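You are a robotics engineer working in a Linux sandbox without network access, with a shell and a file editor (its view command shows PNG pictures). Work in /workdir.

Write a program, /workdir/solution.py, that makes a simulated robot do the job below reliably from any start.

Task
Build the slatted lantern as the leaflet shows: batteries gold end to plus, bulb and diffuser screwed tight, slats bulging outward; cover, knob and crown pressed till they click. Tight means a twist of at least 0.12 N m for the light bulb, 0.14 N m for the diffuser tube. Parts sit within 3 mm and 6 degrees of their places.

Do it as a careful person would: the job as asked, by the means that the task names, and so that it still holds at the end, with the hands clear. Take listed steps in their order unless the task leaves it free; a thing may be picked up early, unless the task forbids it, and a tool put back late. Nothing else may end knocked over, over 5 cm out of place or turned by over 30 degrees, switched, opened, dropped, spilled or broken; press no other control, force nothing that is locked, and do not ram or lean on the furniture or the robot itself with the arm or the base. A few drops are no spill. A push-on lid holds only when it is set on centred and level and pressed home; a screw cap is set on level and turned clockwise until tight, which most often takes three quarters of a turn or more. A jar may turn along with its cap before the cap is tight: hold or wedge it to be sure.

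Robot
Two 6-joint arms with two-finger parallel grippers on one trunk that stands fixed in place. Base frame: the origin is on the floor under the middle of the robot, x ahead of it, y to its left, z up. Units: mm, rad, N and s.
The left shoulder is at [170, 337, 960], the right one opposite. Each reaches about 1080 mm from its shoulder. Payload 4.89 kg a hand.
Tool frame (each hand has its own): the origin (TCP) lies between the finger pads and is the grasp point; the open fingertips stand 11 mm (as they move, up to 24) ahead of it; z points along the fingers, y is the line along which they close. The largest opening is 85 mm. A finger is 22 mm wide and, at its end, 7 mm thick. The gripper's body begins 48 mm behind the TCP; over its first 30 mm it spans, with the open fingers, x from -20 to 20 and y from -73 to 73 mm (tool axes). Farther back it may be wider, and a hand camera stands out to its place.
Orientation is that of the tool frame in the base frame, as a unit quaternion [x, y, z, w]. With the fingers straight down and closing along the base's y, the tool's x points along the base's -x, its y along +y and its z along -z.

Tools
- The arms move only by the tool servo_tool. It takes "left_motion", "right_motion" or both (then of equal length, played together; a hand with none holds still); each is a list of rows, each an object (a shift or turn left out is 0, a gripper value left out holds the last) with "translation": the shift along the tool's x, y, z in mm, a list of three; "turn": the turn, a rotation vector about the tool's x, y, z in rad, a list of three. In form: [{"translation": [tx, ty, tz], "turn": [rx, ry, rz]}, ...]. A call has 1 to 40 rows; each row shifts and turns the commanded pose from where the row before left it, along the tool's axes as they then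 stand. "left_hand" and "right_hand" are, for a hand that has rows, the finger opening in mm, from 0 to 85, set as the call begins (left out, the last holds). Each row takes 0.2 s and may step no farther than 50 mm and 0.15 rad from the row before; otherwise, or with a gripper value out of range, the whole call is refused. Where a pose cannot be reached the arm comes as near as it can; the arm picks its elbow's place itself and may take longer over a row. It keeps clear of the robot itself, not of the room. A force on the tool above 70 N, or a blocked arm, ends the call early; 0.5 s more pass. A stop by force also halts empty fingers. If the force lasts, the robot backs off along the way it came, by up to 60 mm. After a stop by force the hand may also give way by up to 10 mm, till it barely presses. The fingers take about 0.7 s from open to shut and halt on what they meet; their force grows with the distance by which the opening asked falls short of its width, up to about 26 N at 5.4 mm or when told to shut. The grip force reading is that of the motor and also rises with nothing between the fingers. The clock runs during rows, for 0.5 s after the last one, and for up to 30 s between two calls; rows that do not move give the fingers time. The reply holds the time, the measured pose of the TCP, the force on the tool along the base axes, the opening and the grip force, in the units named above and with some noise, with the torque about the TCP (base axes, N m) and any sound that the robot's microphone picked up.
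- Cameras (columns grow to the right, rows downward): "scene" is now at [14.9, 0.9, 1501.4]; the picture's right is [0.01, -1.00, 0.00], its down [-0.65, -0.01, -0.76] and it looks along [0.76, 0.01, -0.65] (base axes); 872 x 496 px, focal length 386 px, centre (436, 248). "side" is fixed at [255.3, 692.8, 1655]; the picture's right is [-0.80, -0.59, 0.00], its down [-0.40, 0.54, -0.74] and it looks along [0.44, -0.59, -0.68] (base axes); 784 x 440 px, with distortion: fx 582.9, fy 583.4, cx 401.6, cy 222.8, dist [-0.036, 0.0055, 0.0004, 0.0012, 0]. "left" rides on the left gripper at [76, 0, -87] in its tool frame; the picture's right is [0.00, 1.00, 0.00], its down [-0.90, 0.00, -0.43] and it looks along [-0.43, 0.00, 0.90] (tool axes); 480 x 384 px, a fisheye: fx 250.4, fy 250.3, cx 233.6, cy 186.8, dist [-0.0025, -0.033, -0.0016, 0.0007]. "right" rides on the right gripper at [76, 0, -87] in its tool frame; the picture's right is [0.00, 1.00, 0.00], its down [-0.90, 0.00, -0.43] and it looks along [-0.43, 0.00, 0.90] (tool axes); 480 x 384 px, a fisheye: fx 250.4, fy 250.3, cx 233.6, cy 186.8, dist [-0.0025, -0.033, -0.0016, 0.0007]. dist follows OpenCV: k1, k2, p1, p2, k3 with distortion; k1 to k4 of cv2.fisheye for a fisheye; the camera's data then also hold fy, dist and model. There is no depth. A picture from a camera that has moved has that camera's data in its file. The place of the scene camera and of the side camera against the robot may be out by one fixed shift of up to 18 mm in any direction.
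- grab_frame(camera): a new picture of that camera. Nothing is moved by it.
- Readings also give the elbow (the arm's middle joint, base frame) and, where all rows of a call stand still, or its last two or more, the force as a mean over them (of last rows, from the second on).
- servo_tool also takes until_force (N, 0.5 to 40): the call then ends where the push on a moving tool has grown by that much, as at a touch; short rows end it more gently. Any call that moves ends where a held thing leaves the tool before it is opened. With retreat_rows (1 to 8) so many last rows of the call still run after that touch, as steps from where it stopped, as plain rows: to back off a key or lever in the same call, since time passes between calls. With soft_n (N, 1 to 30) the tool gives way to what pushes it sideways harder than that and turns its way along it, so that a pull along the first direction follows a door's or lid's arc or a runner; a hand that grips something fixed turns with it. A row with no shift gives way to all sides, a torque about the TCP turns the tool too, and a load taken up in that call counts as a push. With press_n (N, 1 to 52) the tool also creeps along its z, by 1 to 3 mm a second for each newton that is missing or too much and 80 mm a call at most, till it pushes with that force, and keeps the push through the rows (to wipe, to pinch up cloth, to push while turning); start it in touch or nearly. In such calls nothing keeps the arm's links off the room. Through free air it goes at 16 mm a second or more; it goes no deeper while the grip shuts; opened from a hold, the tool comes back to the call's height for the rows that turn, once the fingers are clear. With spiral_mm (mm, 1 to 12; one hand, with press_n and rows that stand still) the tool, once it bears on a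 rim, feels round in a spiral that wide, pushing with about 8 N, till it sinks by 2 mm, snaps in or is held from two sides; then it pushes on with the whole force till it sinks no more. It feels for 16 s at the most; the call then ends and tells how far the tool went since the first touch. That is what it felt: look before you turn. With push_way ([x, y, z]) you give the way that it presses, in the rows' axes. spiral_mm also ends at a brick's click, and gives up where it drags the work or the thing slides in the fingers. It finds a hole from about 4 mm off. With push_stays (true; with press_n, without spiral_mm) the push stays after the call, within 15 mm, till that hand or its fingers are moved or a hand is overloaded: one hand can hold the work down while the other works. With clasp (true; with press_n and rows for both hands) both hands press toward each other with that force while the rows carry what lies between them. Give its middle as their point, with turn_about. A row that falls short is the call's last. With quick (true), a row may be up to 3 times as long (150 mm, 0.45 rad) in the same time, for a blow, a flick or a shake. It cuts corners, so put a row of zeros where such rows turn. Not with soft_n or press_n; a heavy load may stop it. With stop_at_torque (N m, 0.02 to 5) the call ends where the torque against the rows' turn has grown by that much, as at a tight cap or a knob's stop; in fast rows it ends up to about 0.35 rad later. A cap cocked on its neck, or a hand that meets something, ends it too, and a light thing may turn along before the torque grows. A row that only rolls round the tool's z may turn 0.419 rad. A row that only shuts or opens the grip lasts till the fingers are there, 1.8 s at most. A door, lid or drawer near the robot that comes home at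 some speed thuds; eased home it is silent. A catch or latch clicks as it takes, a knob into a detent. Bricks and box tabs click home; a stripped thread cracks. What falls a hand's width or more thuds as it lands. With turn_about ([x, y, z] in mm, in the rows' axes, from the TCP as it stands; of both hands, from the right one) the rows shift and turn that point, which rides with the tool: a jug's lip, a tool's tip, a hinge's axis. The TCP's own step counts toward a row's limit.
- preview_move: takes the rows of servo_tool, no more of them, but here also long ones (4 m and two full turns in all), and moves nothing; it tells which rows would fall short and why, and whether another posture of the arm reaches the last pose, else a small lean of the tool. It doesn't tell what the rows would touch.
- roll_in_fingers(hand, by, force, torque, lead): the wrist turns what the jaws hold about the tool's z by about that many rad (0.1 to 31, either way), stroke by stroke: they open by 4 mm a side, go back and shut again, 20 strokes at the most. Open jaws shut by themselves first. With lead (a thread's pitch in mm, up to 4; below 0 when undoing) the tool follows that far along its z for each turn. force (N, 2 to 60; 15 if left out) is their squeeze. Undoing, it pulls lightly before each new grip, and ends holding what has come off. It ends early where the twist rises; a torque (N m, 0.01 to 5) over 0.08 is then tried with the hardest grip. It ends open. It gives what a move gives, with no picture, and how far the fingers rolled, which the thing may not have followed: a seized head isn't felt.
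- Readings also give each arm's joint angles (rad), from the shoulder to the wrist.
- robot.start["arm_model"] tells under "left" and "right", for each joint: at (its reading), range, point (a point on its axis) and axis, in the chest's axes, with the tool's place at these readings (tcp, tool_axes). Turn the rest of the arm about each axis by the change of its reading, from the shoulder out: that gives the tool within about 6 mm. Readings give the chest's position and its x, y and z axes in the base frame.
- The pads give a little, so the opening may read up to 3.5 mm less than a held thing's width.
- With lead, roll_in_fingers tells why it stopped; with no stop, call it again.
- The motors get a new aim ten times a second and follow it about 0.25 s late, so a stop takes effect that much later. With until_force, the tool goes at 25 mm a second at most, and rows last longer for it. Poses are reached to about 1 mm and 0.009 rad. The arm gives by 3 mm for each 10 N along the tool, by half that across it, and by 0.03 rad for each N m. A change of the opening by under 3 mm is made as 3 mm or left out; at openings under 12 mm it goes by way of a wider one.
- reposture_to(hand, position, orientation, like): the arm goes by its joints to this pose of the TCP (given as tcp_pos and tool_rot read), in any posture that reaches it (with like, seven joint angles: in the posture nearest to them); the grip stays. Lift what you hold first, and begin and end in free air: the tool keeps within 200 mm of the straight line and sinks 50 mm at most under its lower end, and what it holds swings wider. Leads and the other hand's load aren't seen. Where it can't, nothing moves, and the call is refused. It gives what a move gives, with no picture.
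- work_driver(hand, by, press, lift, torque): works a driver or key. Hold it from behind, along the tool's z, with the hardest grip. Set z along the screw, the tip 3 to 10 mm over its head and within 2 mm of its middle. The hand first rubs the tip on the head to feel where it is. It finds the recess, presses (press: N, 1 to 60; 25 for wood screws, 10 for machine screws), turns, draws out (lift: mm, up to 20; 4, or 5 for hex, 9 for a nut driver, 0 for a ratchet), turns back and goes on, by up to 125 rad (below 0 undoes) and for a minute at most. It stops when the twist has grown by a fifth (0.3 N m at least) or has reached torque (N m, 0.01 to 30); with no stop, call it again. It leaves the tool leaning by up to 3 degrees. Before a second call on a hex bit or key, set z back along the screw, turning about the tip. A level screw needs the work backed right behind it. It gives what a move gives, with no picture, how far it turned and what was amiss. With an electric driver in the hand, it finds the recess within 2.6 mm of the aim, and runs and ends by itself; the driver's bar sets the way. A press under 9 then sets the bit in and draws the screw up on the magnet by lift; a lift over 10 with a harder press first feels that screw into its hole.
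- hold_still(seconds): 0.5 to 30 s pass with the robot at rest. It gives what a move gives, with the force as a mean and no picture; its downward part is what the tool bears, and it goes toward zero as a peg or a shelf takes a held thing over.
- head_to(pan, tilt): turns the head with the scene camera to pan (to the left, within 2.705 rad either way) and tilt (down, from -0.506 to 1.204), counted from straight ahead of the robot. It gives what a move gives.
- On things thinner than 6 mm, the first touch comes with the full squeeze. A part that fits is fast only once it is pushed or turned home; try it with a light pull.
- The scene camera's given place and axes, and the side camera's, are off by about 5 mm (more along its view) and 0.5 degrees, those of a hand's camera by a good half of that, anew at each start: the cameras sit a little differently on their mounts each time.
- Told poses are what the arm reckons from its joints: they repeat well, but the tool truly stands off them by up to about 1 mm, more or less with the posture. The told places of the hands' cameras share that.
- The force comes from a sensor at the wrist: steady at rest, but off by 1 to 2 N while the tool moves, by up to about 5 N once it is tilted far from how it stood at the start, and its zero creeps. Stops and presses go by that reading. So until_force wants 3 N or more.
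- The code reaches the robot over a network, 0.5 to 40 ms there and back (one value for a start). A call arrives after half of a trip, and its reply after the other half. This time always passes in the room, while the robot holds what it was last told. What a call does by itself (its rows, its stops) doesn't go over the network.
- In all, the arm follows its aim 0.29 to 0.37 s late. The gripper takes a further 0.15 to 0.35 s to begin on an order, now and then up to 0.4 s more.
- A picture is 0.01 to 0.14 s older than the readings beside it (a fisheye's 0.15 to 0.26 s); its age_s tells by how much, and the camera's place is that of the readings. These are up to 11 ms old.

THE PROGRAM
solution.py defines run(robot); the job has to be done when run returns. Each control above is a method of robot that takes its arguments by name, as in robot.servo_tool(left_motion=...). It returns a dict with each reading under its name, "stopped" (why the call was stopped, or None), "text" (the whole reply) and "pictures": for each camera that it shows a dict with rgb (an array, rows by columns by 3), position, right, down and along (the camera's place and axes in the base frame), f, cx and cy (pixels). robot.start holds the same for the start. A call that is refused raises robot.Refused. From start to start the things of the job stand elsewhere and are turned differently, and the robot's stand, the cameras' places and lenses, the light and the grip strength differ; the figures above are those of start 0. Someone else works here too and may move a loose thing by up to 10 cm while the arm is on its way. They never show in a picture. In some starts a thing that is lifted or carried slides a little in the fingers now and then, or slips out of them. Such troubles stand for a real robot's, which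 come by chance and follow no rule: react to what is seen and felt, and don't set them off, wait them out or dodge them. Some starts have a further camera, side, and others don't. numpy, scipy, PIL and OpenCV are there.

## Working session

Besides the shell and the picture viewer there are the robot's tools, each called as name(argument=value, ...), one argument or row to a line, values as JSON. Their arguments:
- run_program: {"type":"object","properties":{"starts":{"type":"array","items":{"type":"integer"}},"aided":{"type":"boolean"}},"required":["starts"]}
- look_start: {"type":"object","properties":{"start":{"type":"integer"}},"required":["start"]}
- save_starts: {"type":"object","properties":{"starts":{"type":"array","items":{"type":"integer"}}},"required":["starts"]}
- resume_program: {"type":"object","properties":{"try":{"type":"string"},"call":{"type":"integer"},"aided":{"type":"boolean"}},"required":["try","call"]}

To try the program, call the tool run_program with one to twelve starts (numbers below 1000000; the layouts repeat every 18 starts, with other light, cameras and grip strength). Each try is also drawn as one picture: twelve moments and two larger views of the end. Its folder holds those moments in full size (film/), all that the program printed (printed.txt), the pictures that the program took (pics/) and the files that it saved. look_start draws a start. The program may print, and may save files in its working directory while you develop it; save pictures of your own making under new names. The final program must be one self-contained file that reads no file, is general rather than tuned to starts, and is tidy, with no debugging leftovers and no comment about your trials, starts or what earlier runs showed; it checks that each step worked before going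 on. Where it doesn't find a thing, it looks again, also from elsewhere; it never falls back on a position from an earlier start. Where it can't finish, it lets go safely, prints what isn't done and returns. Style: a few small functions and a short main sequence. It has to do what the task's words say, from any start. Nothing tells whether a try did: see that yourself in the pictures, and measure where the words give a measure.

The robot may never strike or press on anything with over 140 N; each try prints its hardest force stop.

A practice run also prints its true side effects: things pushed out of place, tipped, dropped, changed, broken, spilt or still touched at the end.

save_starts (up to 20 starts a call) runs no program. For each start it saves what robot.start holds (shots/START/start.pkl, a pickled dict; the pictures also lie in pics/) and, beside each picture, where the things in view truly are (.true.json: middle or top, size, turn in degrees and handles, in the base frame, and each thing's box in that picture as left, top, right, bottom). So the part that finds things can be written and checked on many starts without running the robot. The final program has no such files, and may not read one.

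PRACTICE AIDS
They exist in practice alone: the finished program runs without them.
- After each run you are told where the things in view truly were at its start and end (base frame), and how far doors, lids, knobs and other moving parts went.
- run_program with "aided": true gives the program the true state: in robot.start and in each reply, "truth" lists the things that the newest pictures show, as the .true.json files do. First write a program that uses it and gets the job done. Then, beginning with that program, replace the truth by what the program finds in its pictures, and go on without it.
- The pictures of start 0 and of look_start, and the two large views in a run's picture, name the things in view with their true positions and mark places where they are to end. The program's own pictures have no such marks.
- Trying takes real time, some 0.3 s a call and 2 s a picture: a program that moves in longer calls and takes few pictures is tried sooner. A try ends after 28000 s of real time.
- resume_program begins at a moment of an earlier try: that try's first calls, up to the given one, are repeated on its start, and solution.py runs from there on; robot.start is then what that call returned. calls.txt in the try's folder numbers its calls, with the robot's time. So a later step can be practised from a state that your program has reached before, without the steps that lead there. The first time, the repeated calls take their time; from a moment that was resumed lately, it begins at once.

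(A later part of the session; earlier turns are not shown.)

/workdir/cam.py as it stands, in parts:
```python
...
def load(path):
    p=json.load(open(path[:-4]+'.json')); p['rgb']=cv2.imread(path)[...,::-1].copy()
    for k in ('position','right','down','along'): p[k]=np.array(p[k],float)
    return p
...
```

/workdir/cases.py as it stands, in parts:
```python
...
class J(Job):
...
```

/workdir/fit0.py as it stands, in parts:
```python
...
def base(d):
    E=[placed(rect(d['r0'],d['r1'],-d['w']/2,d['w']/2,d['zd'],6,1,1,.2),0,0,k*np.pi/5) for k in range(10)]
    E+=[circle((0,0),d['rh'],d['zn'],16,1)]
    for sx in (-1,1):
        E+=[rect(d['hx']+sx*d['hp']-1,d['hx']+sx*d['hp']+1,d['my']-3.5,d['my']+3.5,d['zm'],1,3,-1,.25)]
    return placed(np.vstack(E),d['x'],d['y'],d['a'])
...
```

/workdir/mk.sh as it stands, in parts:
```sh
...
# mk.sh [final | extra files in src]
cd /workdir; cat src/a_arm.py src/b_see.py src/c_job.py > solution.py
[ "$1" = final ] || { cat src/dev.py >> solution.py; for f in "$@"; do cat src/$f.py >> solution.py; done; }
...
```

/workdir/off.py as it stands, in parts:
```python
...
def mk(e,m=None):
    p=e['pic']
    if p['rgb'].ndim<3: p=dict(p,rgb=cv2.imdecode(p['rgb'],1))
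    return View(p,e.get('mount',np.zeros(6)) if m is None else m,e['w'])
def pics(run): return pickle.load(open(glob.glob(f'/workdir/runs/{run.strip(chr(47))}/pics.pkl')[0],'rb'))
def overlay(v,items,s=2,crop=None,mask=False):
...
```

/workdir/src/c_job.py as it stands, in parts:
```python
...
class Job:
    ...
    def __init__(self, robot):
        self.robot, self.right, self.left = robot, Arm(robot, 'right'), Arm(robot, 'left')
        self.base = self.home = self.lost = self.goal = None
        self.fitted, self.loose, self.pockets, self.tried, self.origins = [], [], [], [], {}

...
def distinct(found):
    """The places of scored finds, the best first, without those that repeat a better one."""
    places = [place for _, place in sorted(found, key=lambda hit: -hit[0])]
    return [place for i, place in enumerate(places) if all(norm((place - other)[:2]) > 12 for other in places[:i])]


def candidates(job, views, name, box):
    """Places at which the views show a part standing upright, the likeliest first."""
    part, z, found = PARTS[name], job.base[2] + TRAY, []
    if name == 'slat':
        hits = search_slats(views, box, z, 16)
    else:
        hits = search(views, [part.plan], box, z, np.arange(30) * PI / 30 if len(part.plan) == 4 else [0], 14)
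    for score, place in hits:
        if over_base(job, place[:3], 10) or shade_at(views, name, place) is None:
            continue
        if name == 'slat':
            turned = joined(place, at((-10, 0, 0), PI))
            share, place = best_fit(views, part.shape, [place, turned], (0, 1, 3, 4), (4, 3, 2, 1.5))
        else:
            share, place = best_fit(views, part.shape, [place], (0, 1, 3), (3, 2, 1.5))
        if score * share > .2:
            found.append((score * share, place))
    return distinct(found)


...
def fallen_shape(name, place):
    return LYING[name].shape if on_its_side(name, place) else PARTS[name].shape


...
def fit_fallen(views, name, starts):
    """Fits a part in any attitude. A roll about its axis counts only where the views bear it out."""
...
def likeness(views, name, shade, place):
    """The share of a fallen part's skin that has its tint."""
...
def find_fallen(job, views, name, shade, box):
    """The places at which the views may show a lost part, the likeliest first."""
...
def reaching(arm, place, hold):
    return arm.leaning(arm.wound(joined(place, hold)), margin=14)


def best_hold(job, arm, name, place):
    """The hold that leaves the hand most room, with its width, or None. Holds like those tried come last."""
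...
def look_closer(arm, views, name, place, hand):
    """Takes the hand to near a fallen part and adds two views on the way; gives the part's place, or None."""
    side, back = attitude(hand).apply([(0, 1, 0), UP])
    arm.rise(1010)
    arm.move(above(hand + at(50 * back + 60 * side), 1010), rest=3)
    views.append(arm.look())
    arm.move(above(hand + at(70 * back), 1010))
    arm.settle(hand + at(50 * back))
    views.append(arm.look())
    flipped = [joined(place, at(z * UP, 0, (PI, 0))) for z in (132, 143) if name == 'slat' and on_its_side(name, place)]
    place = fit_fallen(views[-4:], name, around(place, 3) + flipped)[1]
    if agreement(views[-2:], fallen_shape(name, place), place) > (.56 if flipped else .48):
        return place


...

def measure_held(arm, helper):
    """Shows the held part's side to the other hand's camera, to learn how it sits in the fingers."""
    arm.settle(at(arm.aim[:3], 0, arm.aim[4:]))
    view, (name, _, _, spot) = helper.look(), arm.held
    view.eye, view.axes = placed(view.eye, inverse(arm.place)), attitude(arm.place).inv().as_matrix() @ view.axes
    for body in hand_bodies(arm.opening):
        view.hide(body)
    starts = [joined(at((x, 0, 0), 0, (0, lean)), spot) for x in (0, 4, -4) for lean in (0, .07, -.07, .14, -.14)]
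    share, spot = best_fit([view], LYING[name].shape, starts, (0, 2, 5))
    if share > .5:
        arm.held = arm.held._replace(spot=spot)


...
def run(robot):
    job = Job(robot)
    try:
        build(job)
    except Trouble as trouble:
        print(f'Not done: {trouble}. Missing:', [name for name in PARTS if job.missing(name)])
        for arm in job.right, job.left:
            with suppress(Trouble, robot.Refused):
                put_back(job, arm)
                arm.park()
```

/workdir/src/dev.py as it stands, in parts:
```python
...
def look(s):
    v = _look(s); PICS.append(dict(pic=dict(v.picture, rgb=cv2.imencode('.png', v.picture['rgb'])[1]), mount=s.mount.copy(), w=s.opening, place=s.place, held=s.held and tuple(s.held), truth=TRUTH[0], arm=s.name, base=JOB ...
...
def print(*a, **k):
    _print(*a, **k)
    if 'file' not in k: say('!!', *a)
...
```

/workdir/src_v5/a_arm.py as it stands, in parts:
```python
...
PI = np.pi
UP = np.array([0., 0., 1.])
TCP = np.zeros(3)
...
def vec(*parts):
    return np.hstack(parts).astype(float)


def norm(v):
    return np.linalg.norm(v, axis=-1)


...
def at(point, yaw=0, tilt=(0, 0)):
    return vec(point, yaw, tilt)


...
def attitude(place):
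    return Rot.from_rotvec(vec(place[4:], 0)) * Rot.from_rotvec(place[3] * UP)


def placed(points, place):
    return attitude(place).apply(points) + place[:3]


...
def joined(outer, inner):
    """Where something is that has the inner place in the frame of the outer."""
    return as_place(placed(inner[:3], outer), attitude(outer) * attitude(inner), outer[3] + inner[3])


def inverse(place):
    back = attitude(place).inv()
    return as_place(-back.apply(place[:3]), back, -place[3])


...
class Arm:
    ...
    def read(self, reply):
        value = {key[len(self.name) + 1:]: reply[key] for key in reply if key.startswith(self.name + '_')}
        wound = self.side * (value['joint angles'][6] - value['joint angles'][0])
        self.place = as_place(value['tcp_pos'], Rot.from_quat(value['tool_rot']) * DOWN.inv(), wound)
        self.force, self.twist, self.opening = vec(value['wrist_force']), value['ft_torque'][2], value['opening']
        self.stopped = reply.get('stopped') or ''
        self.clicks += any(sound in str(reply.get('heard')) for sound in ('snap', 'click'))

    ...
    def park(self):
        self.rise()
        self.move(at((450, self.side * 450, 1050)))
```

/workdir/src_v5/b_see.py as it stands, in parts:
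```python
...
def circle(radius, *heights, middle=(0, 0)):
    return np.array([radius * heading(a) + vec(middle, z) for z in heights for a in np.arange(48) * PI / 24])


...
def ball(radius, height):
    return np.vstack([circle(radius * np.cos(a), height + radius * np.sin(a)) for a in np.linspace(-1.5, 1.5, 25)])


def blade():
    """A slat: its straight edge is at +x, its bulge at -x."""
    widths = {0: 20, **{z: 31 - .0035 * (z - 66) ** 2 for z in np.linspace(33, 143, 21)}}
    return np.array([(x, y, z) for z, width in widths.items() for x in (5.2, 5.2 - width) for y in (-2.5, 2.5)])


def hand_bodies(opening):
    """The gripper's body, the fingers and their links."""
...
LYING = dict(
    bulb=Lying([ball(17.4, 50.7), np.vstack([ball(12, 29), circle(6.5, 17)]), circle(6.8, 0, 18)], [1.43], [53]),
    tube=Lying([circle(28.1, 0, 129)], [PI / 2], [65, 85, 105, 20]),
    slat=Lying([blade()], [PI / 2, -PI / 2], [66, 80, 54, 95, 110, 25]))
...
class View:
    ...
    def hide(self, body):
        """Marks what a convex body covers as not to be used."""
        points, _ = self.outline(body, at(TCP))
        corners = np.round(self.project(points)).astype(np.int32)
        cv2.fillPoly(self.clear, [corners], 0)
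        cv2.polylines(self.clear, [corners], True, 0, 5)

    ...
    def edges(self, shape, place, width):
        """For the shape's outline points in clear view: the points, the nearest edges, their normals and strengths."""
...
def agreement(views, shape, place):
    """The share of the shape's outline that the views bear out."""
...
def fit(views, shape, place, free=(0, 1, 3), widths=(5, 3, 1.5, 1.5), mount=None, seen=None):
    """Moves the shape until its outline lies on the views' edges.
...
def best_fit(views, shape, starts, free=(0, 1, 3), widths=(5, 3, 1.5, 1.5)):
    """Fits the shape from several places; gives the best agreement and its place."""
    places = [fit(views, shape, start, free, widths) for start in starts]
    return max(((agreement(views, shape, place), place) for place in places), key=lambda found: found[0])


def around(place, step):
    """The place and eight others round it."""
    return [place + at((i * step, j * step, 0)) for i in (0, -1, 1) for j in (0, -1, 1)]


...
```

```bash
cd /workdir && for s in 42 43; do echo == $s; grep -nE 'DROP|guess|closer|close |dragged|held|!!|NOT|RETR|handed|touch' runs/023_start$s/log.txt | cut -c1-180 | head -42; done
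```

```text
== 42
12:[115s c73 p23] DROPPED ring near [ 841.2 -134.5  791.6]
13:[117s c74 p23] !! fit_ring: the ring slipped out of the fingers
17:[136s c91 p29]    guess 0.91 1.0 [ 844. -178.  750.] tilt 2 true [843.0, -177.0, 750.0] y-90 t0
18:[136s c91 p29]    guess 0.78 1.0 [784.   4. 781.] tilt 3 true [843.0, -177.0, 750.0] y-90 t0
19:[136s c91 p29]    guess 0.5 1.0 [ 998. -402.  750.] tilt 12 true [843.0, -177.0, 750.0] y-90 t0
20:[160s c101 p31]   closer [-0.67  0.39 -0.16] 0.95
21:[170s c104 p31]   close right hold [ 0.  0. 24.] off [-0.21  0.33  0.85  0.    0.   -0.  ] w 46.8 46.7 hand [ 843.  -177.7  766.1   -0.     0.    -0. ]
23:[193s c115 p31] RETRIEVED False
28:[240s c146 p35]   touch [ 0.6  0.  -0.7] S
33:[285s c175 p37] DROPPED bulb near [ 858.7 -104.5  822.4]
34:[286s c176 p37] !! fit_bulb: the bulb slipped out of the fingers
38:[306s c193 p43]    guess 0.63 1.0 [ 829. -262.  758.] tilt 86 
39:[306s c193 p43]    guess 0.6 0.99 [900. 180. 748.] tilt 88 
40:[306s c193 p43]    guess 0.55 1.0 [684.  46. 765.] tilt 80 
41:[335s c200 p45]   closer [ 2.76 -1.85 -8.75] 0.64
42:[350s c207 p45]   close right hold [ 3. 10. 53.] off [-0.57  0.25 -8.67  0.   -0.   -0.  ] w 34.8 34.6 hand [ 829.9 -275.4  782.3   -2.    -0.2    0.4]
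43:[381s c220 p45]   close left hold [10. -3.  8.] off [ 0.14  0.34  0.75  0.    0.   -0.  ] w 13.6 13.7 hand [ 639.9    0.1 1068.3    0.    -0.8    0. ]
44:[385s c222 p45]   handed [-0.3  2.2  3.7] 
45:[406s c232 p45]   close right hold [ 0.  0. 48.] off [-0.16 -0.43 -0.24 -0.   -0.   -0.  ] w 34.4 33.8 hand [ 639.6    0.1 1070.2    1.6    0.8   -0. ]
46:[411s c234 p45]   handed [-0.3 -1.3 -0.4] 
47:[420s c240 p46]   held spot [ 11.4    0.   -46.49   0.3    0.    -0.22] 
48:[425s c242 p46] RETRIEVED True
52:[454s c254 p48]   touch [-0.5  0.1 -1.7] S
66:[590s c340 p48]   NOT in 0.3
70:[618s c357 p50]   touch [-0.3  0.4 -2. ] S
84:[756s c443 p50]   NOT in -0.0
88:[785s c461 p52]   touch [-0.6 -0.3 -2.9] S
102:[915s c546 p52]   NOT in -0.5
106:[939s c559 p54]   touch [-0.7 -0.2 -8.6] S
120:[1069s c642 p54]   NOT in -6.7
121:[1070s c643 p54] !! fit_bulb: the bulb does not go onto its mount
126:[1120s c669 p60]    guess 0.7 1.0 [ 941. -184.  746.] tilt 6 
127:[1120s c669 p60]    guess 0.68 1.0 [ 936. -170.  758.] tilt 81 
128:[1120s c669 p60]    guess 0.63 1.0 [897. 177. 753.] tilt 91 
130:[1140s c675 p63] RETRIEVED False
134:[1167s c693 p72] !! fit_bulb: the bulb is not to be seen
135:[1167s c693 p72] !! GAVE UP fit_bulb did not work
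137:[1196s c713 p74] DROPPED tube near [ 899.7 -127.3  894.5]
138:[1198s c714 p74] !! fit_tube: the tube slipped out of the fingers
142:[1217s c731 p80]    guess 0.84 1.0 [1002. -164.  778.] tilt 87 
143:[1217s c731 p80]    guess 0.69 1.0 [ 973. -168.  776.] tilt 85 
144:[1217s c731 p80]    guess 0.68 1.0 [ 988. -166.  778.] tilt 86 
== 43
12:[110s c75 p23] DROPPED ring near [795.2 -83.4 791.2]
13:[112s c76 p23] !! fit_ring: the ring slipped out of the fingers
17:[130s c93 p29]    guess 0.9 1.0 [ 794. -122.  750.] tilt 3 true [794.0, -122.0, 750.0] y-92 t0
18:[130s c93 p29]    guess 0.77 1.0 [792.  62. 783.] tilt 2 true [794.0, -122.0, 750.0] y-92 t0
19:[130s c93 p29]    guess 0.55 1.0 [ 957. -356.  744.] tilt 8 true [794.0, -122.0, 750.0] y-92 t0
20:[152s c102 p31]   closer [-0.29 -0.34  0.87] 0.94
21:[163s c106 p31]   close right hold [ 0.  0. 24.] off [-0.4   0.45  0.7  -0.    0.   -0.  ] w 46.8 46.8 hand [ 794.1 -122.7  768.2    0.     0.     0. ]
23:[181s c114 p31] RETRIEVED False
28:[228s c146 p35]   touch [-0.5  0.4  0.7] S
33:[276s c177 p37] DROPPED bulb near [812.   -0.7 878.7]
34:[277s c178 p37] !! fit_bulb: the bulb slipped out of the fingers
38:[295s c195 p43]    guess 0.68 1.0 [809. -48. 755.] tilt 82 
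39:[295s c195 p43]    guess 0.59 1.0 [837. 219. 780.] tilt 82 
40:[295s c195 p43]    guess 0.59 1.0 [859. 229. 751.] tilt 93 
41:[322s c201 p45]   closer [ 3.38 -1.3  -6.43] 0.62
42:[336s c208 p45]   close right hold [-3. 10. 53.] off [ 0.07  0.46 -8.96  0.   -0.   -0.  ] w 34.8 34.8 hand [823.3 -43.9 777.2   0.8   0.4  -0. ]
43:[366s c223 p45]   close left hold [10.  3.  7.] off [ 0.08 -0.49  1.13 -0.01 -0.    0.  ] w 13.5 13.2 hand [ 639.5   -0.5 1068.9    0.    -0.8    0. ]
44:[371s c225 p45]   handed [-0.4  0.9  2.1] 
45:[390s c235 p45]   close right hold [ 0.  0. 48.] off [-0.62 -0.04  1.63 -0.    0.    0.  ] w 34.4 34.3 hand [ 640.3    1.2 1069.4    1.6    0.8    0. ]
46:[395s c237 p45]   handed [-0.1 -0.9 -0.8] 
47:[400s c240 p46]   held spot [-13.39   0.   -43.66  -0.3    0.     0.25] 
48:[405s c242 p46] RETRIEVED True
52:[450s c259 p48]   touch [1.7 0.1 0.3] S
66:[576s c343 p48]   NOT in 2.9
70:[599s c357 p50]   touch [ 1.5  0.  -0.2] S
84:[721s c440 p50]   NOT in 1.5
88:[746s c456 p52]   touch [ 1.2 -0.5 -2. ] S
90:[754s c461 p52]   NOT in -0.1
94:[779s c477 p54]   touch [ 1.3  1.2 -0.6] S
108:[894s c555 p54]   NOT in 1.6
109:[896s c556 p54] !! fit_bulb: the bulb does not go onto its mount
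114:[933s c578 p60]    guess 0.69 1.0 [ 745. -157.  757.] tilt 77 
115:[933s c578 p60]    guess 0.58 0.98 [837. 227. 758.] tilt 91 
116:[933s c578 p60]    guess 0.56 1.0 [ 721. -322.  753.] tilt 84 
117:[952s c584 p62]   closer [ 1.47 -0.01 -3.78] 0.63
118:[963s c590 p62]   close right hold [-0. 10. 53.] off [ -0.15   0.41 -14.35   0.    -0.     0.  ] w 34.7 42.5 hand [ 754.4 -152.6  786.1    0.5    0.1   -0.3]
119:[965s c591 p62] !! fit_bulb: the fingers met something on the way to the bulb
120:[965s c591 p62] !! GAVE UP fit_bulb did not work
122:[995s c615 p64] DROPPED tube near [874.  -88.9 893.6]
123:[997s c616 p64] !! fit_tube: the tube slipped out of the fingers
127:[1015s c633 p70]    guess 0.74 1.0 [ 922. -131.  809.] tilt 0 
128:[1015s c633 p70]    guess 0.72 1.0 [686. 267. 744.] tilt 90 
```

```bash
cd /workdir && cat off.py; cat cases.py; cat ev.py | head -40
```

```text
import pickle,time,glob,json,sys
for f in ('a_arm','b_see','c_job'): exec(open(f'/workdir/src/{f}.py').read())
from cam import grid as tile, save
def mk(e,m=None):
    p=e['pic']
    if p['rgb'].ndim<3: p=dict(p,rgb=cv2.imdecode(p['rgb'],1))
    return View(p,e.get('mount',np.zeros(6)) if m is None else m,e['w'])
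def pics(run): return pickle.load(open(glob.glob(f'/workdir/runs/{run.strip(chr(47))}/pics.pkl')[0],'rb'))
def overlay(v,items,s=2,crop=None,mask=False):
    im=v.picture['rgb'].copy()
    if mask: im[v.clear==0]=im[v.clear==0]*.7+[40,0,40]
    im=cv2.resize(im,None,fx=s,fy=s,interpolation=cv2.INTER_CUBIC)
    for shape,place in items:
        for b in shape:
            for u in v.project(placed(v.outline(b,place)[0],place)): cv2.circle(im,tuple(np.round((u+.5)*s-.5).astype(int)),0 if s<2 else 1,(255,0,0),-1)
    if crop is not None:
        c=(v.project(crop[0])*s).astype(int); r=int(crop[1]*s); im=cv2.copyMakeBorder(im,3*r,3*r,3*r,3*r,0)[max(c[1]+2*r,0):c[1]+4*r,max(c[0]+2*r,0):c[0]+4*r]
    return im
np.set_printoptions(precision=2,suppress=True,linewidth=170)
from off import *
import re
def cases(run='018'):
    out=[]
    for d in sorted(glob.glob(f'/workdir/runs/{run}_start*'),key=lambda d:int(d.split('start')[1])):
        P=pickle.load(open(d+'/pics.pkl','rb'))
        for l in open(d+'/log.txt'):
            m=re.search(r'PICS (\w+) (\d+)',l)
            if m:
                n=int(m[2]); k=6 if m[1]=='slat' else 3
                out.append((d.split('/')[-1],m[1],n,P[n-k:n]))
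    return out
class J(Job):
    def __init__(s,e):
        s.pockets=[t[2] for t in e['loose'] if t[0]=='slat']; s.goal=None; s.tried=[]; s.base=e['base']; s.home=e['base']; s.fitted=e['fitted']; s.loose=[Loose(*t) for t in e['loose']]
if __name__=='__main__':
    for i,(d,name,n,E) in enumerate(cases()):
        T={t['name']+str(np.round(t['centre'][:2])):t for e in E for t in e['truth'] if name in t['name'].split()[-1]}
        T=[t for t in T.values() if name!='slat' or t['tilt']>12]
        print(i,d[4:],name,n,E[0]['base'][:2].round(),[(np.round(t['centre']).astype(int).tolist(),round(t['yaw']),round(t['tilt'])) for t in T])
from off import *
# real in-hand slides (by truth) and loose things that moved
for d in sorted(glob.glob(f'runs/{sys.argv[1]}_start*'),key=lambda d:int(d.split('start')[1])):
    P=pickle.load(open(d+'/pics.pkl','rb')); out=[]; ref=None; prev=None
    for k,e in enumerate(P):
        if e['held']:
            name=e['held'][0]; T=[t for t in e['truth'] if name in t['name'].split()[-1]]
            if T:
                t=min(T,key=lambda t:norm(vec(t['centre'])-joined(e['place'],at((0,0,-58 if name=='slat' else -20)))[:3]))
                h=placed(vec(t['centre']),inverse(e['place']))
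                if e['caller']=='pick': ref=h
                elif ref is not None and norm(h-ref)>2.6: out.append(f'p{k} slide {name} {(h-ref).round(1)} t{t["tilt"]}'); ref=h
        elif e['truth']:
            if prev is not None:
                for t in e['truth']:
                    same=[u for u in prev if u['name']==t['name']]
                    near=min([norm(vec(u['centre'])-t['centre']) for u in same] or [0])
                    base=[u for u in e['truth']+prev if 'base' in u['name']][0]
                    if near>6 and (norm(vec(base['centre'][:2])-t['centre'][:2])>125) and len(same)>=sum(u['name']==t['name'] for u in e['truth']): out.append(f'p{k} moved {t["name"].split()[-1]} {near:.0f} -> {t["centre"]} y{t["yaw"]:.0f} t{t["tilt"]}')
            prev=e['truth']+[u for u in prev or [] if u['name'] not in [t['name'] for t in e['truth']]]
    print(d.split('_')[1],'; '.join(out)[:420])
```

```bash
cd /workdir && cat > t31.py <<'E'
from off import *
ims=[]
for s in (42,43,36):
    P=pics(f'023_start{s}'); e=P[46]; v=mk(e); print(e['caller'],e['arm'],e['place'])
    ims.append(cv2.resize(v.picture['rgb'][60:260,130:330],None,fx=2,fy=2,interpolation=cv2.INTER_CUBIC))
for s in (42,43,36):
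    P=pics(f'023_start{s}'); e=P[45]; v=mk(e)
    ims.append(cv2.resize(v.picture['rgb'][120:320,130:330],None,fx=2,fy=2,interpolation=cv2.INTER_CUBIC))
cv2.imwrite('v.png',np.vstack([np.hstack(ims[:3]),np.hstack(ims[3:])])[...,::-1])
E
python3 t31.py; grep -h 'part slat' runs/022_start*/log.txt runs/023_start*/log.txt | sed 's/.*\] \([01]\.[0-9]*\) .*/\1/' | sort | uniq -c | head -30
```

```text
measure_held left [ 639.9   155.4  1168.6    -1.57   -0.78   -0.  ]
measure_held left [ 640.1   156.7  1168.     -1.57   -0.78   -0.  ]
measure_held left [ 640.    156.4  1168.5    -1.57   -0.78    0.  ]
      1 0.55
      1 0.64
      1 0.72
      1 0.73
      1 0.76
      3 0.77
      3 0.78
      1 0.79
      2 0.80
      9 0.81
      5 0.82
      7 0.83
      7 0.84
      9 0.85
     10 0.86
     13 0.87
     15 0.88
     11 0.89
     18 0.90
     17 0.91
      8 0.92
```

View /workdir/v.png

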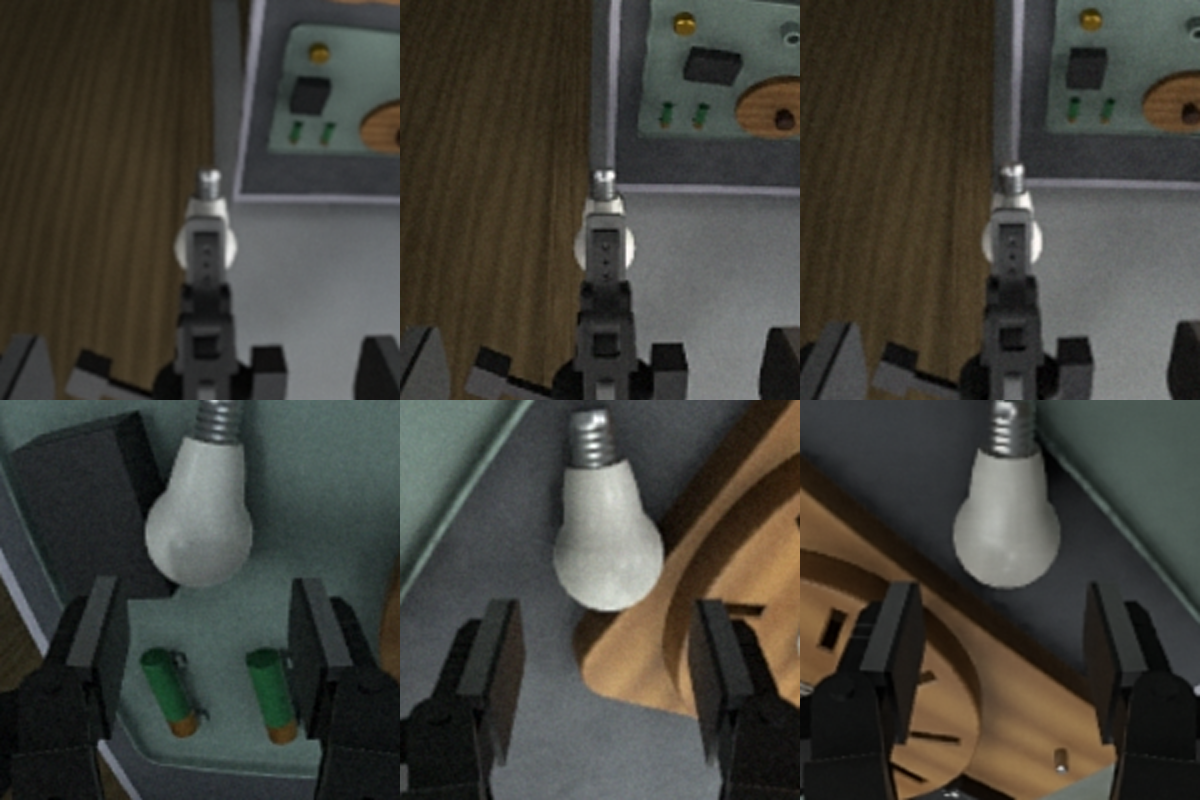

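```bash
cd /workdir && cat > t31.py <<'E'
from off import *
ims=[]
for s,yaw,got in ((42,.3,(11.4,0,-46.5,.3,0,-.22)),(43,-.3,(-13.39,0,-43.66,-.3,0,.25)),(36,0,(.3,0,-47.2,0,0,0))):
    P=pics(f'023_start{s}'); e=P[46]; v=mk(e); place=at((640,0,1070),0,(.785,0))
    import re
    v.eye, v.axes = placed(v.eye, inverse(place)), attitude(place).inv().as_matrix() @ v.axes
    for b in hand_bodies(34): v.hide(b)
    sh=LYING['bulb'].shape; spot=at((0,0,-48),yaw)
    for lean in (0,.07,-.07,.14,-.14):
        p=fit([v],sh,joined(at((0,0,0),0,(0,lean)),spot),(0,2,5)); print(s,lean,p,round(agreement([v],sh,p),2),len(v.edges(sh,p,2)[0]))
    ims.append(overlay(v,[(sh,spot)],4,(vec(0,0,-20),50),True)); ims.append(overlay(v,[(sh,vec(got))],4,(vec(0,0,-20),50),True))
cv2.imwrite('v.png',np.vstack([np.hstack(ims[::2]),np.hstack(ims[1::2])])[...,::-1])
E
python3 t31.py
```

```text
42 0 [  1.35   0.   -45.85   0.3    0.    -0.01] 0.32 17
42 0.07 [ -3.71   0.   -46.38   0.3    0.     0.09] 0.28 17
42 -0.07 [  1.19   0.   -46.66   0.3   -0.    -0.01] 0.32 17
42 0.14 [-10.31   0.   -45.02   0.3   -0.     0.22] 0.3 19
42 -0.14 [  5.84   0.   -45.88   0.3    0.    -0.1 ] 0.24 17
43 0 [ -1.53   0.   -48.04  -0.3    0.     0.03] 0.5 20
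43 0.07 [ -1.95   0.   -42.31  -0.3   -0.     0.03] 0.5 14
43 -0.07 [  1.35   0.   -39.12  -0.3    0.    -0.05] 0.45 12
43 0.14 [ -1.46   0.   -47.9   -0.3    0.     0.02] 0.54 20
43 -0.14 [  8.01   0.   -38.96  -0.3   -0.    -0.17] 0.32 11
36 0 [ -1.11   0.   -46.8    0.     0.     0.04] 0.35 18
36 0.07 [ -1.19   0.   -46.44   0.     0.     0.04] 0.36 17
36 -0.07 [  3.86   0.   -43.19   0.     0.    -0.06] 0.35 15
36 0.14 [ -6.06   0.   -45.51   0.     0.     0.14] 0.5 18
36 -0.14 [ 10.2    0.   -45.74   0.     0.    -0.18] 0.37 22
```

View /workdir/v.png

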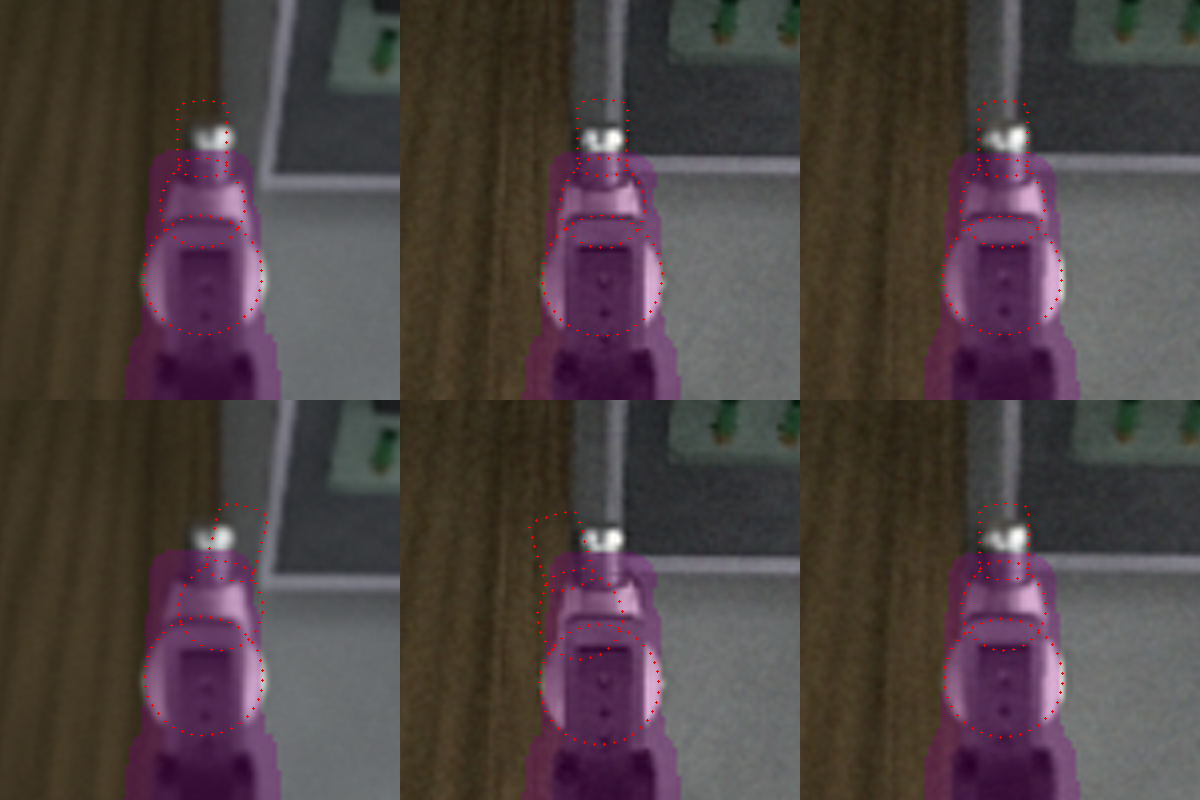

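```bash
cd /workdir && cat > t32.py <<'E'
from off import *
from scipy.optimize import minimize
C=[]
for s,c in ((42,(831,-264,758)),(43,(812,-49,757)),(36,(807,-70,757))):
    P=pics(f'023_start{s}'); V=[mk(e) for e in P[40:46]]; C.append((V,vec(c)))
def shape(z0=3,z1=18,r1=10,z2=38,r2=13.2): return [ball(17.4,50.7),np.vstack([circle(r1,z1),circle(r2,z2)]),circle(6.8,z0,z1)]
ims=[]
for nm,sh in (('old',LYING['bulb'].shape),('new',shape())):
  row=[]
  for V,c in C:
    st=[joined(joined(at(c,y),at(TCP,0,(1.43,0))),at(-36*UP)) for y in np.arange(16)*PI/8]
    st=[s+at(d) for s in st for d in ((0,0,0),(6,0,0),(-6,0,0),(0,6,0),(0,-6,0))]
    sc,p=best_fit(V[-2:],sh,st,(0,1,3),(6,3))
    sc,p=best_fit(V[-4:],sh,[p],range(6))
    print(nm,round(sc,2),round(agreement(V[-2:],sh,p),2),placed(50.7*UP,p),np.degrees(norm(p[4:])))
    row.append(overlay(V[-1],[(sh,p)],3,(placed(35*UP,p),66)))
  ims.append(np.hstack(row))
cv2.imwrite('v.png',np.vstack(ims)[...,::-1])
E
python3 t32.py
```

```text
old 0.6 0.6 [ 823.1  -277.25  761.54] 83.50865857259024
old 0.59 0.6 [821.78 -37.54 759.2 ] 85.16682764188656
old 0.6 0.56 [795.43 -57.78 760.46] 84.88441389854096
new 0.62 0.6 [ 822.99 -277.87  761.39] 81.9626889352951
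new 0.57 0.58 [822.11 -37.09 758.69] 84.10383592425111
new 0.58 0.51 [795.57 -57.91 760.66] 80.27881795507035
```

View /workdir/v.png

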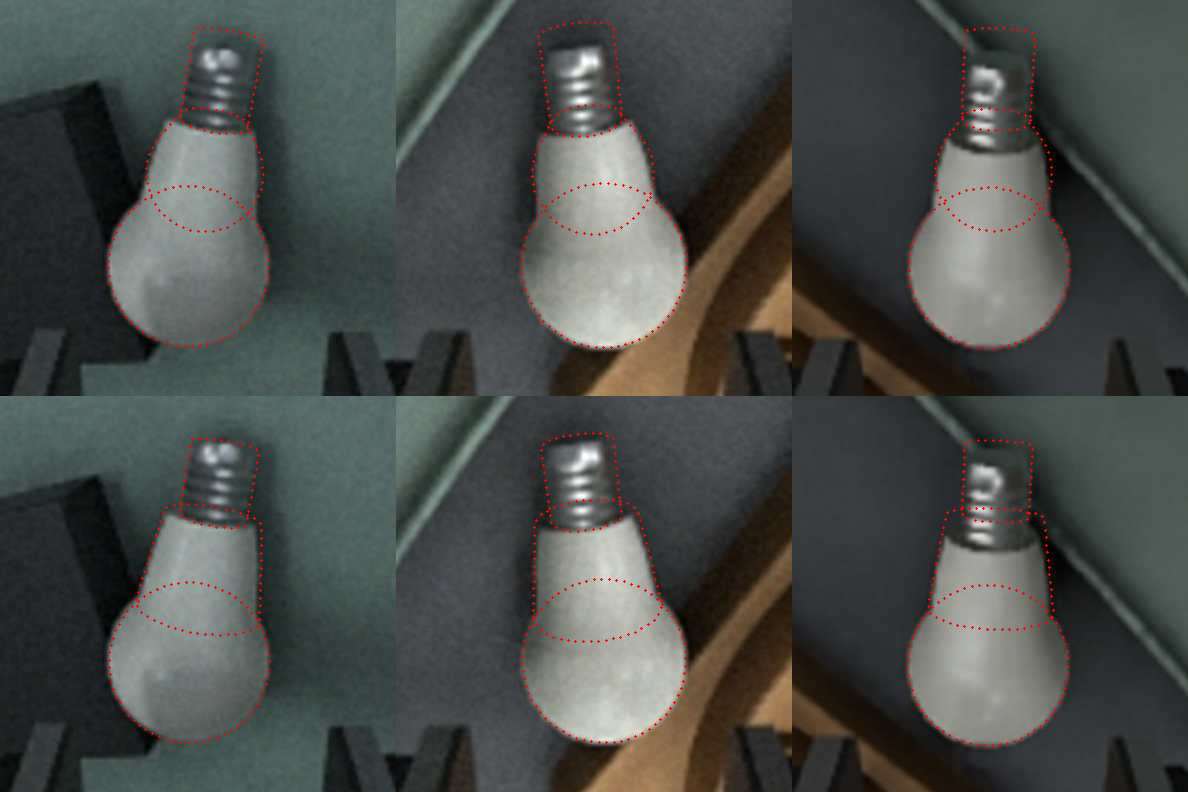

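```bash
cd /workdir && cat > t33.py <<'E'
from off import *
ims=[]
for s,ks in ((41,(105,106,107)),(36,(56,57,58))):
    P=pics(f'023_start{s}'); ims.append(np.hstack([mk(P[k]).picture['rgb'] for k in ks]))
cv2.imwrite('v.png',np.vstack(ims)[...,::-1])
E
python3 t33.py
```

```text
(no output)
```

View /workdir/v.png

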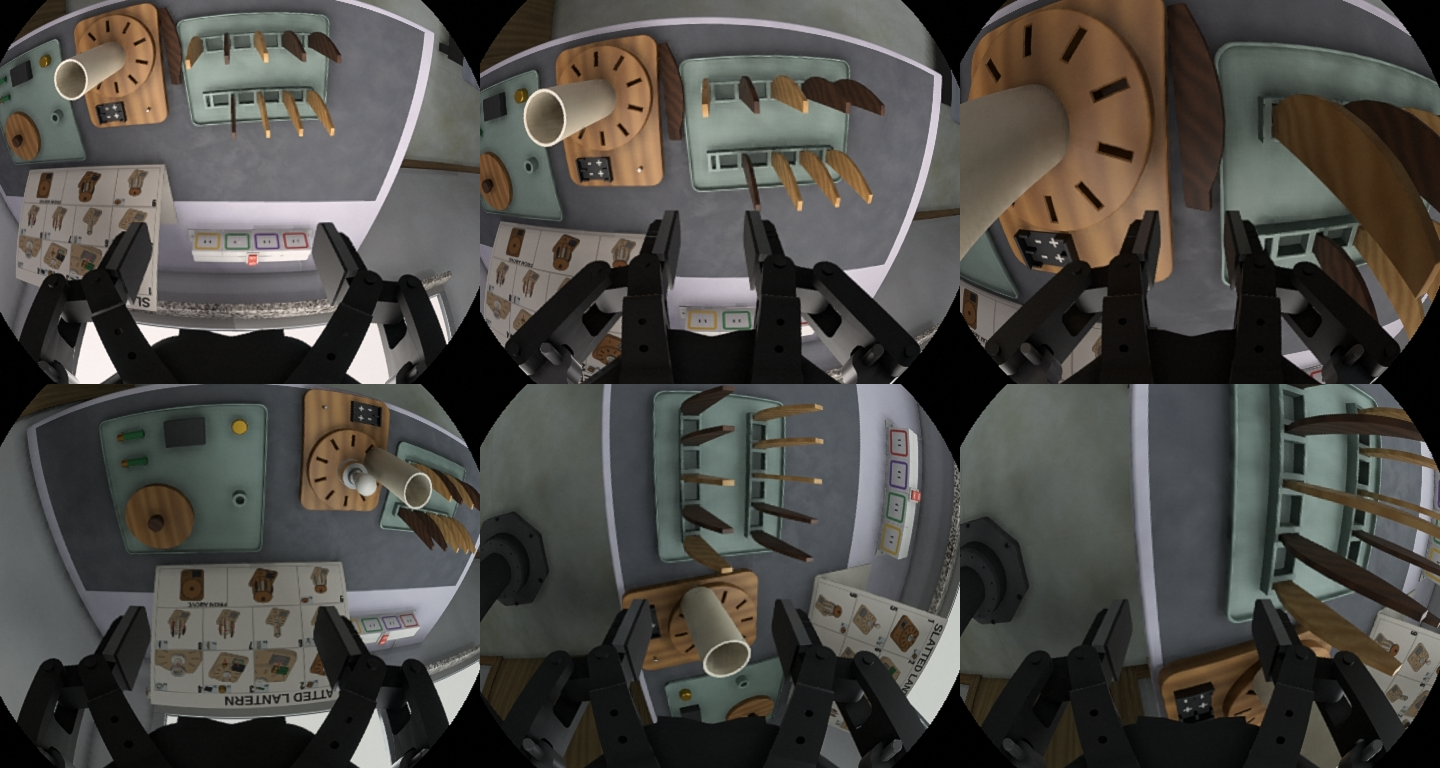

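```bash
cd /workdir && cat > t33.py <<'E'
from off import *
from cases import J
P=pics('023_start41'); V=[mk(e) for e in P[102:108]]; job=J(P[102]); job.origins={'slat':at((850,155,744))}
x,y=placed((-28,0,0),job.base)[:2]
pl=find_fallen(job,V[:4],'slat','dark',(x-240,x+260,y-200,y+500)); place=pl[0]
print(len(pl),place)
flipped=[joined(place, at(z*UP,0,(PI,0))) for z in (132,143)]
sh=LYING['slat'].shape
s,p=fit_fallen(V[-4:],'slat',around(place,3)+flipped); print(s,p,agreement(V[-2:],sh,p),likeness(V[-2:],'slat','dark',p))
print([t for t in P[107]['truth'] if 'slat' in t['name'] and t['tilt']>20])
ims=[overlay(v,[(sh,p)],3,(placed(70*UP,p),r)) for v,r in ((V[-2],100),(V[-1],100))]
cv2.imwrite('v.png',np.hstack(ims)[...,::-1])
E
python3 t33.py; grep -h closer runs/02[0-3]_start*/log.txt | sed 's/.*closer//' | awk '{print $NF}' | sort | uniq -c | tr '\n' ' '
```

```text
3 [826.64  95.02 743.71   4.61   0.16  -1.48]
0.6454545454545455 [828.33  93.65 741.48  -1.47   0.14  -1.45] 0.5982532751091703 0.9259259259259259
[{'name': 'dark slat', 'centre': [755.0, 97.0, 750.0], 'size': [32.0, 5.0, 143.0], 'yaw': 95.0, 'tilt': 90, 'foot_top_z': [740.0, 759.0]}]
      2 0.42       2 0.48       2 0.49       2 0.51       2 0.52       2 0.53       1 0.56       1 0.58       1 0.6       1 0.61       2 0.62       2 0.63       3 0.64       1 0.65       1 0.66       1 0.67       2 0.68       1 0.69       1 0.71       1 0.72       4 0.73       1 0.76       3 0.77       1 0.78       2 0.79       7 0.81       5 0.82       4 0.83       9 0.84       5 0.85       2 0.86       2 0.87       2 0.88       4 0.89       2 0.9       1 0.91       4 0.92       1 0.93       3 0.94       4 0.95      11 NONE 
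```

View /workdir/v.png

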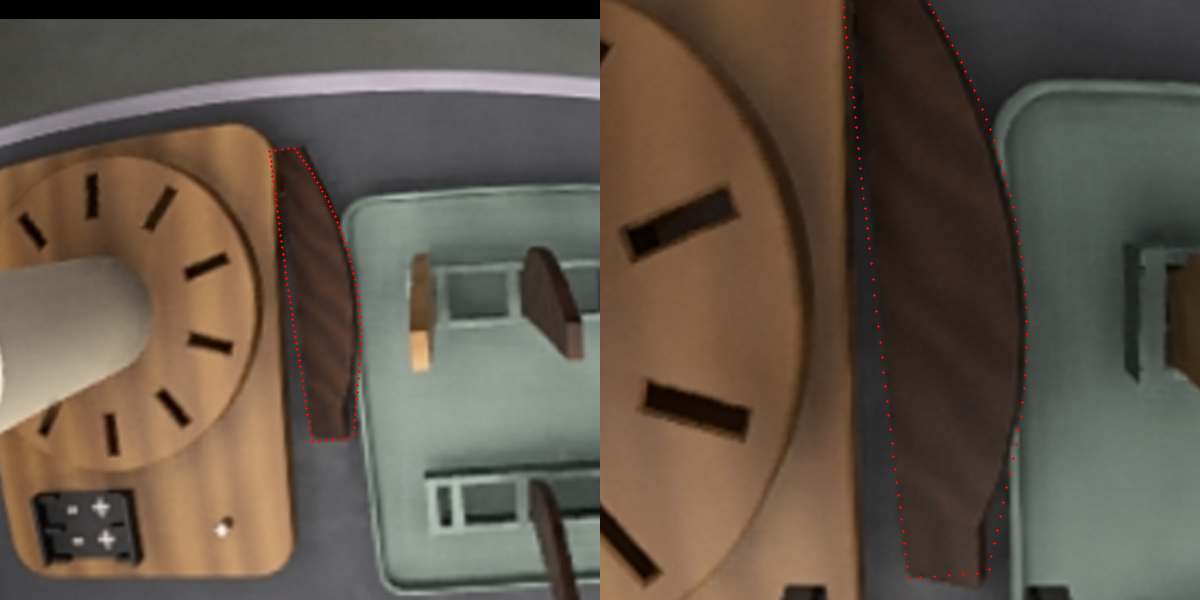

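```bash
cd /workdir && cat > t34.py <<'E'
from off import *
from cases import J
import off
got=[]
def distinct(found):
    found=sorted(found,key=lambda h:-h[0]); got[:]=[h for i,h in enumerate(found) if all(norm((h[1]-o[1])[:2])>25 for o in found[:i])]; return []
off.distinct=distinct
for d in sys.argv[1:]:
    P=pics(d); ks=[k for k,e in enumerate(P) if e['caller']=='overview' and e['arm']=='left']
    runs=[]
    for k in range(len(P)-2):
        if all(j in ks for j in (k,k+1,k+2)) and abs(P[k+1]['place'][1]-P[k]['place'][1]-170)<25 and abs(P[k+2]['place'][1]-P[k+1]['place'][1]-160)<25: runs.append(k)
    for k in runs[:3]:
        job=J(P[k]); x,y=P[runs[0]]['base'][:2]; V=[mk(e) for e in P[k:k+3]]
        candidates(job,V,'slat',(x-290,x+220,job.base[1]+95,y+520))
        T=[t for e in P[k:k+3] for t in e['truth'] if 'slat' in t['name'] and t['tilt']<10]
        ok=lambda p:any(norm(vec(t['centre'][:2])-placed((-10.3,0,71),p)[:2])<6 for t in T)
        tr=[s for s,p in got if ok(p)]
        print(d,k,'true',len(tr),np.round(tr[-3:],2),'false',[(round(s,2),p[:2].round().tolist()) for s,p in got if not ok(p)],flush=True)
E
(python3 t34.py 023_start39 023_start36 023_start41 023_start44 022_start43 022_start37 022_start46 > o1.txt 2>&1 &
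python3 t34.py 022_start38 022_start40 022_start42 022_start45 022_start47 022_start41 022_start36 022_start44 > o2.txt 2>&1; wait); cat o1.txt o2.txt
```

```text
023_start39 7 true 10 [0.7  0.69 0.64] false []
023_start39 38 true 9 [0.65 0.64 0.44] false []
023_start39 45 true 9 [0.69 0.63 0.42] false []
023_start36 7 true 10 [0.63 0.62 0.62] false []
023_start36 103 true 9 [0.7  0.66 0.62] false [(np.float64(0.25), [787.0, 156.0])]
023_start36 110 true 9 [0.67 0.66 0.66] false [(np.float64(0.23), [774.0, 154.0])]
023_start41 7 true 10 [0.69 0.67 0.65] false []
023_start41 108 true 9 [0.76 0.73 0.68] false [(np.float64(0.31), [745.0, 99.0]), (np.float64(0.24), [700.0, 92.0]), (np.float64(0.2), [774.0, 96.0])]
023_start44 7 true 10 [0.63 0.6  0.57] false []
022_start43 7 true 10 [0.7  0.68 0.65] false []
022_start37 7 true 10 [0.68 0.67 0.65] false []
022_start46 7 true 10 [0.68 0.62 0.62] false []
022_start38 7 true 10 [0.59 0.56 0.54] false []
022_start40 7 true 10 [0.67 0.65 0.65] false [(np.float64(0.21), [762.0, 241.0])]
022_start42 7 true 10 [0.53 0.51 0.5 ] false []
022_start45 7 true 10 [0.62 0.57 0.47] false []
022_start47 7 true 10 [0.67 0.67 0.63] false []
022_start41 7 true 10 [0.66 0.66 0.66] false []
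022_start36 7 true 10 [0.68 0.6  0.58] false []
022_start44 7 true 10 [0.64 0.62 0.59] false [(np.float64(0.2), [733.0, 208.0])]
```

```bash
cd /workdir && python3 - <<'E'
p='src/c_job.py'; s=open(p).read()
def rep(a,b):
    global s
    assert s.count(a)==1,a
    s=s.replace(a,b)
rep("[:2]) > 12 for other in places[:i])]","[:2]) > 25 for other in places[:i])]")
rep("        if score * share > .2:","        if score * share > (.34 if name == 'slat' else .2):")
rep("> (.56 if flipped else .48):","> .5:")
rep("""    measure_held(arm, helper)
    helper.park()""","""    if name == 'slat':
        measure_held(arm, helper)
    helper.park()""")
rep("Shows the held part's side to","Shows the held slat's face to")
rep("    view, (name, _, _, spot) = helper.look(), arm.held\n","    view, spot = helper.look(), arm.held.spot\n")
rep("best_fit([view], LYING[name].shape, starts, (0, 2, 5))","best_fit([view], [blade()], starts, (0, 2, 5))")
rep("    except Trouble as trouble:\n        print(f'Not done","    except (Trouble, robot.Refused) as trouble:\n        print(f'Not done")
rep("self.base = self.home = self.lost = self.goal = None","self.base = self.home = self.front = self.middle = self.lost = self.goal = None")
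open(p,'w').write(s)
E
cat > t35.py <<'E'
from off import *
from cases import J
class A(Arm):
    def __init__(s,name): s.name,s.side,s.root=name,(1 if name=='left' else -1),vec(170,337 if name=='left' else -337,960)
import pickle
st=pickle.load(open(glob.glob('shots/*/start.pkl')[0],'rb')); arm=A('left'); arm.root=vec(st['arm_model']['left']['point'][0])+st['chest position']
ims=[]
for s,k,shade in ((36,99,'pale'),(39,34,'pale')):
    P=pics(f'023_start{s}'); V=[mk(e) for e in P[k:k+4]]; job=J(P[k]); job.origins={'slat':at((760,208,744))}
    x,y=placed((-28,0,0),job.base)[:2]
    place=find_fallen(job,V,'slat',shade,(x-240,x+260,y-200,y+500))[0]; print(s,place,[n for n,_ in job.fitted])
    allv=job.loose
    for nm,l in (('all',allv),('dark',[t for t in allv if t.shade!='pale']),('none',[t for t in allv if t.name!='slat'])):
        job.loose=l; h=best_hold(job,arm,'slat',place); print('  ',nm,h and (h[0].round(1),reaching(arm,place,h[0]).round(1)))
    ims.append(np.hstack([overlay(v,[(fallen_shape('slat',place),place)],3,(placed(70*UP,place),65)) for v in (V[0],V[1],V[3])]))
cv2.imwrite('v.png',np.vstack(ims)[...,::-1])
E
python3 t35.py
```

```text
36 [779.64 197.39 749.58   0.09   1.02   0.75] ['ring', 'bulb']
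   all None
   dark None
   none (array([-8.6, 10. , 25. , -1.6, -1.6,  0. ]), array([789.7, 180. , 769.5,  -1. ,  -0.5,   0.3]))Traceback (most recent call last):
  File "/workdir/t35.py", line 11, in <module>
    place=find_fallen(job,V,'slat',shade,(x-240,x+260,y-200,y+500))[0]; print(s,place,[n for n,_ in job.fitted])
          ~~~~~~~~~~~~~~~~~~~~~~~~~~~~~~~~~~~~~~~~~~~~~~~~~~~~~~~~~^^^
IndexError: list index out of range
```

View /workdir/v.png

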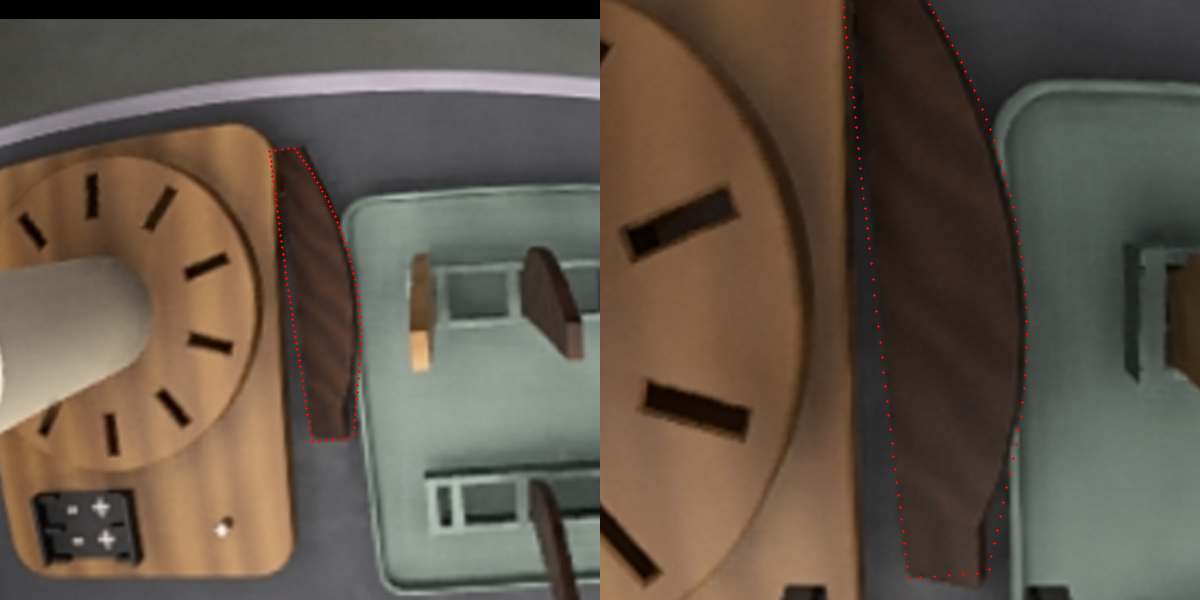

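```bash
cd /workdir && sed -i "s/job.origins={'slat':at((760,208,744))}/job.origins={'slat':at((760,208,744) if s==36 else (827,202,744),-.05)}/" t35.py && python3 t35.py
```

```text
36 [779.64 197.39 749.58   0.09   1.02   0.75] ['ring', 'bulb']
   all None
   dark None
   none (array([-8.6, 10. , 25. , -1.6, -1.6,  0. ]), array([789.7, 180. , 769.5,  -1. ,  -0.5,   0.3]))
39 [833.03 196.45 741.68   0.1   -0.37  -0.04] ['ring', 'tube']
   all None
   dark None
   none (array([  0.,   0., 129.,   0.,   0.,   0.]), array([828.4, 242.8, 862. ,   0.1,  -0.4,  -0. ]))
```

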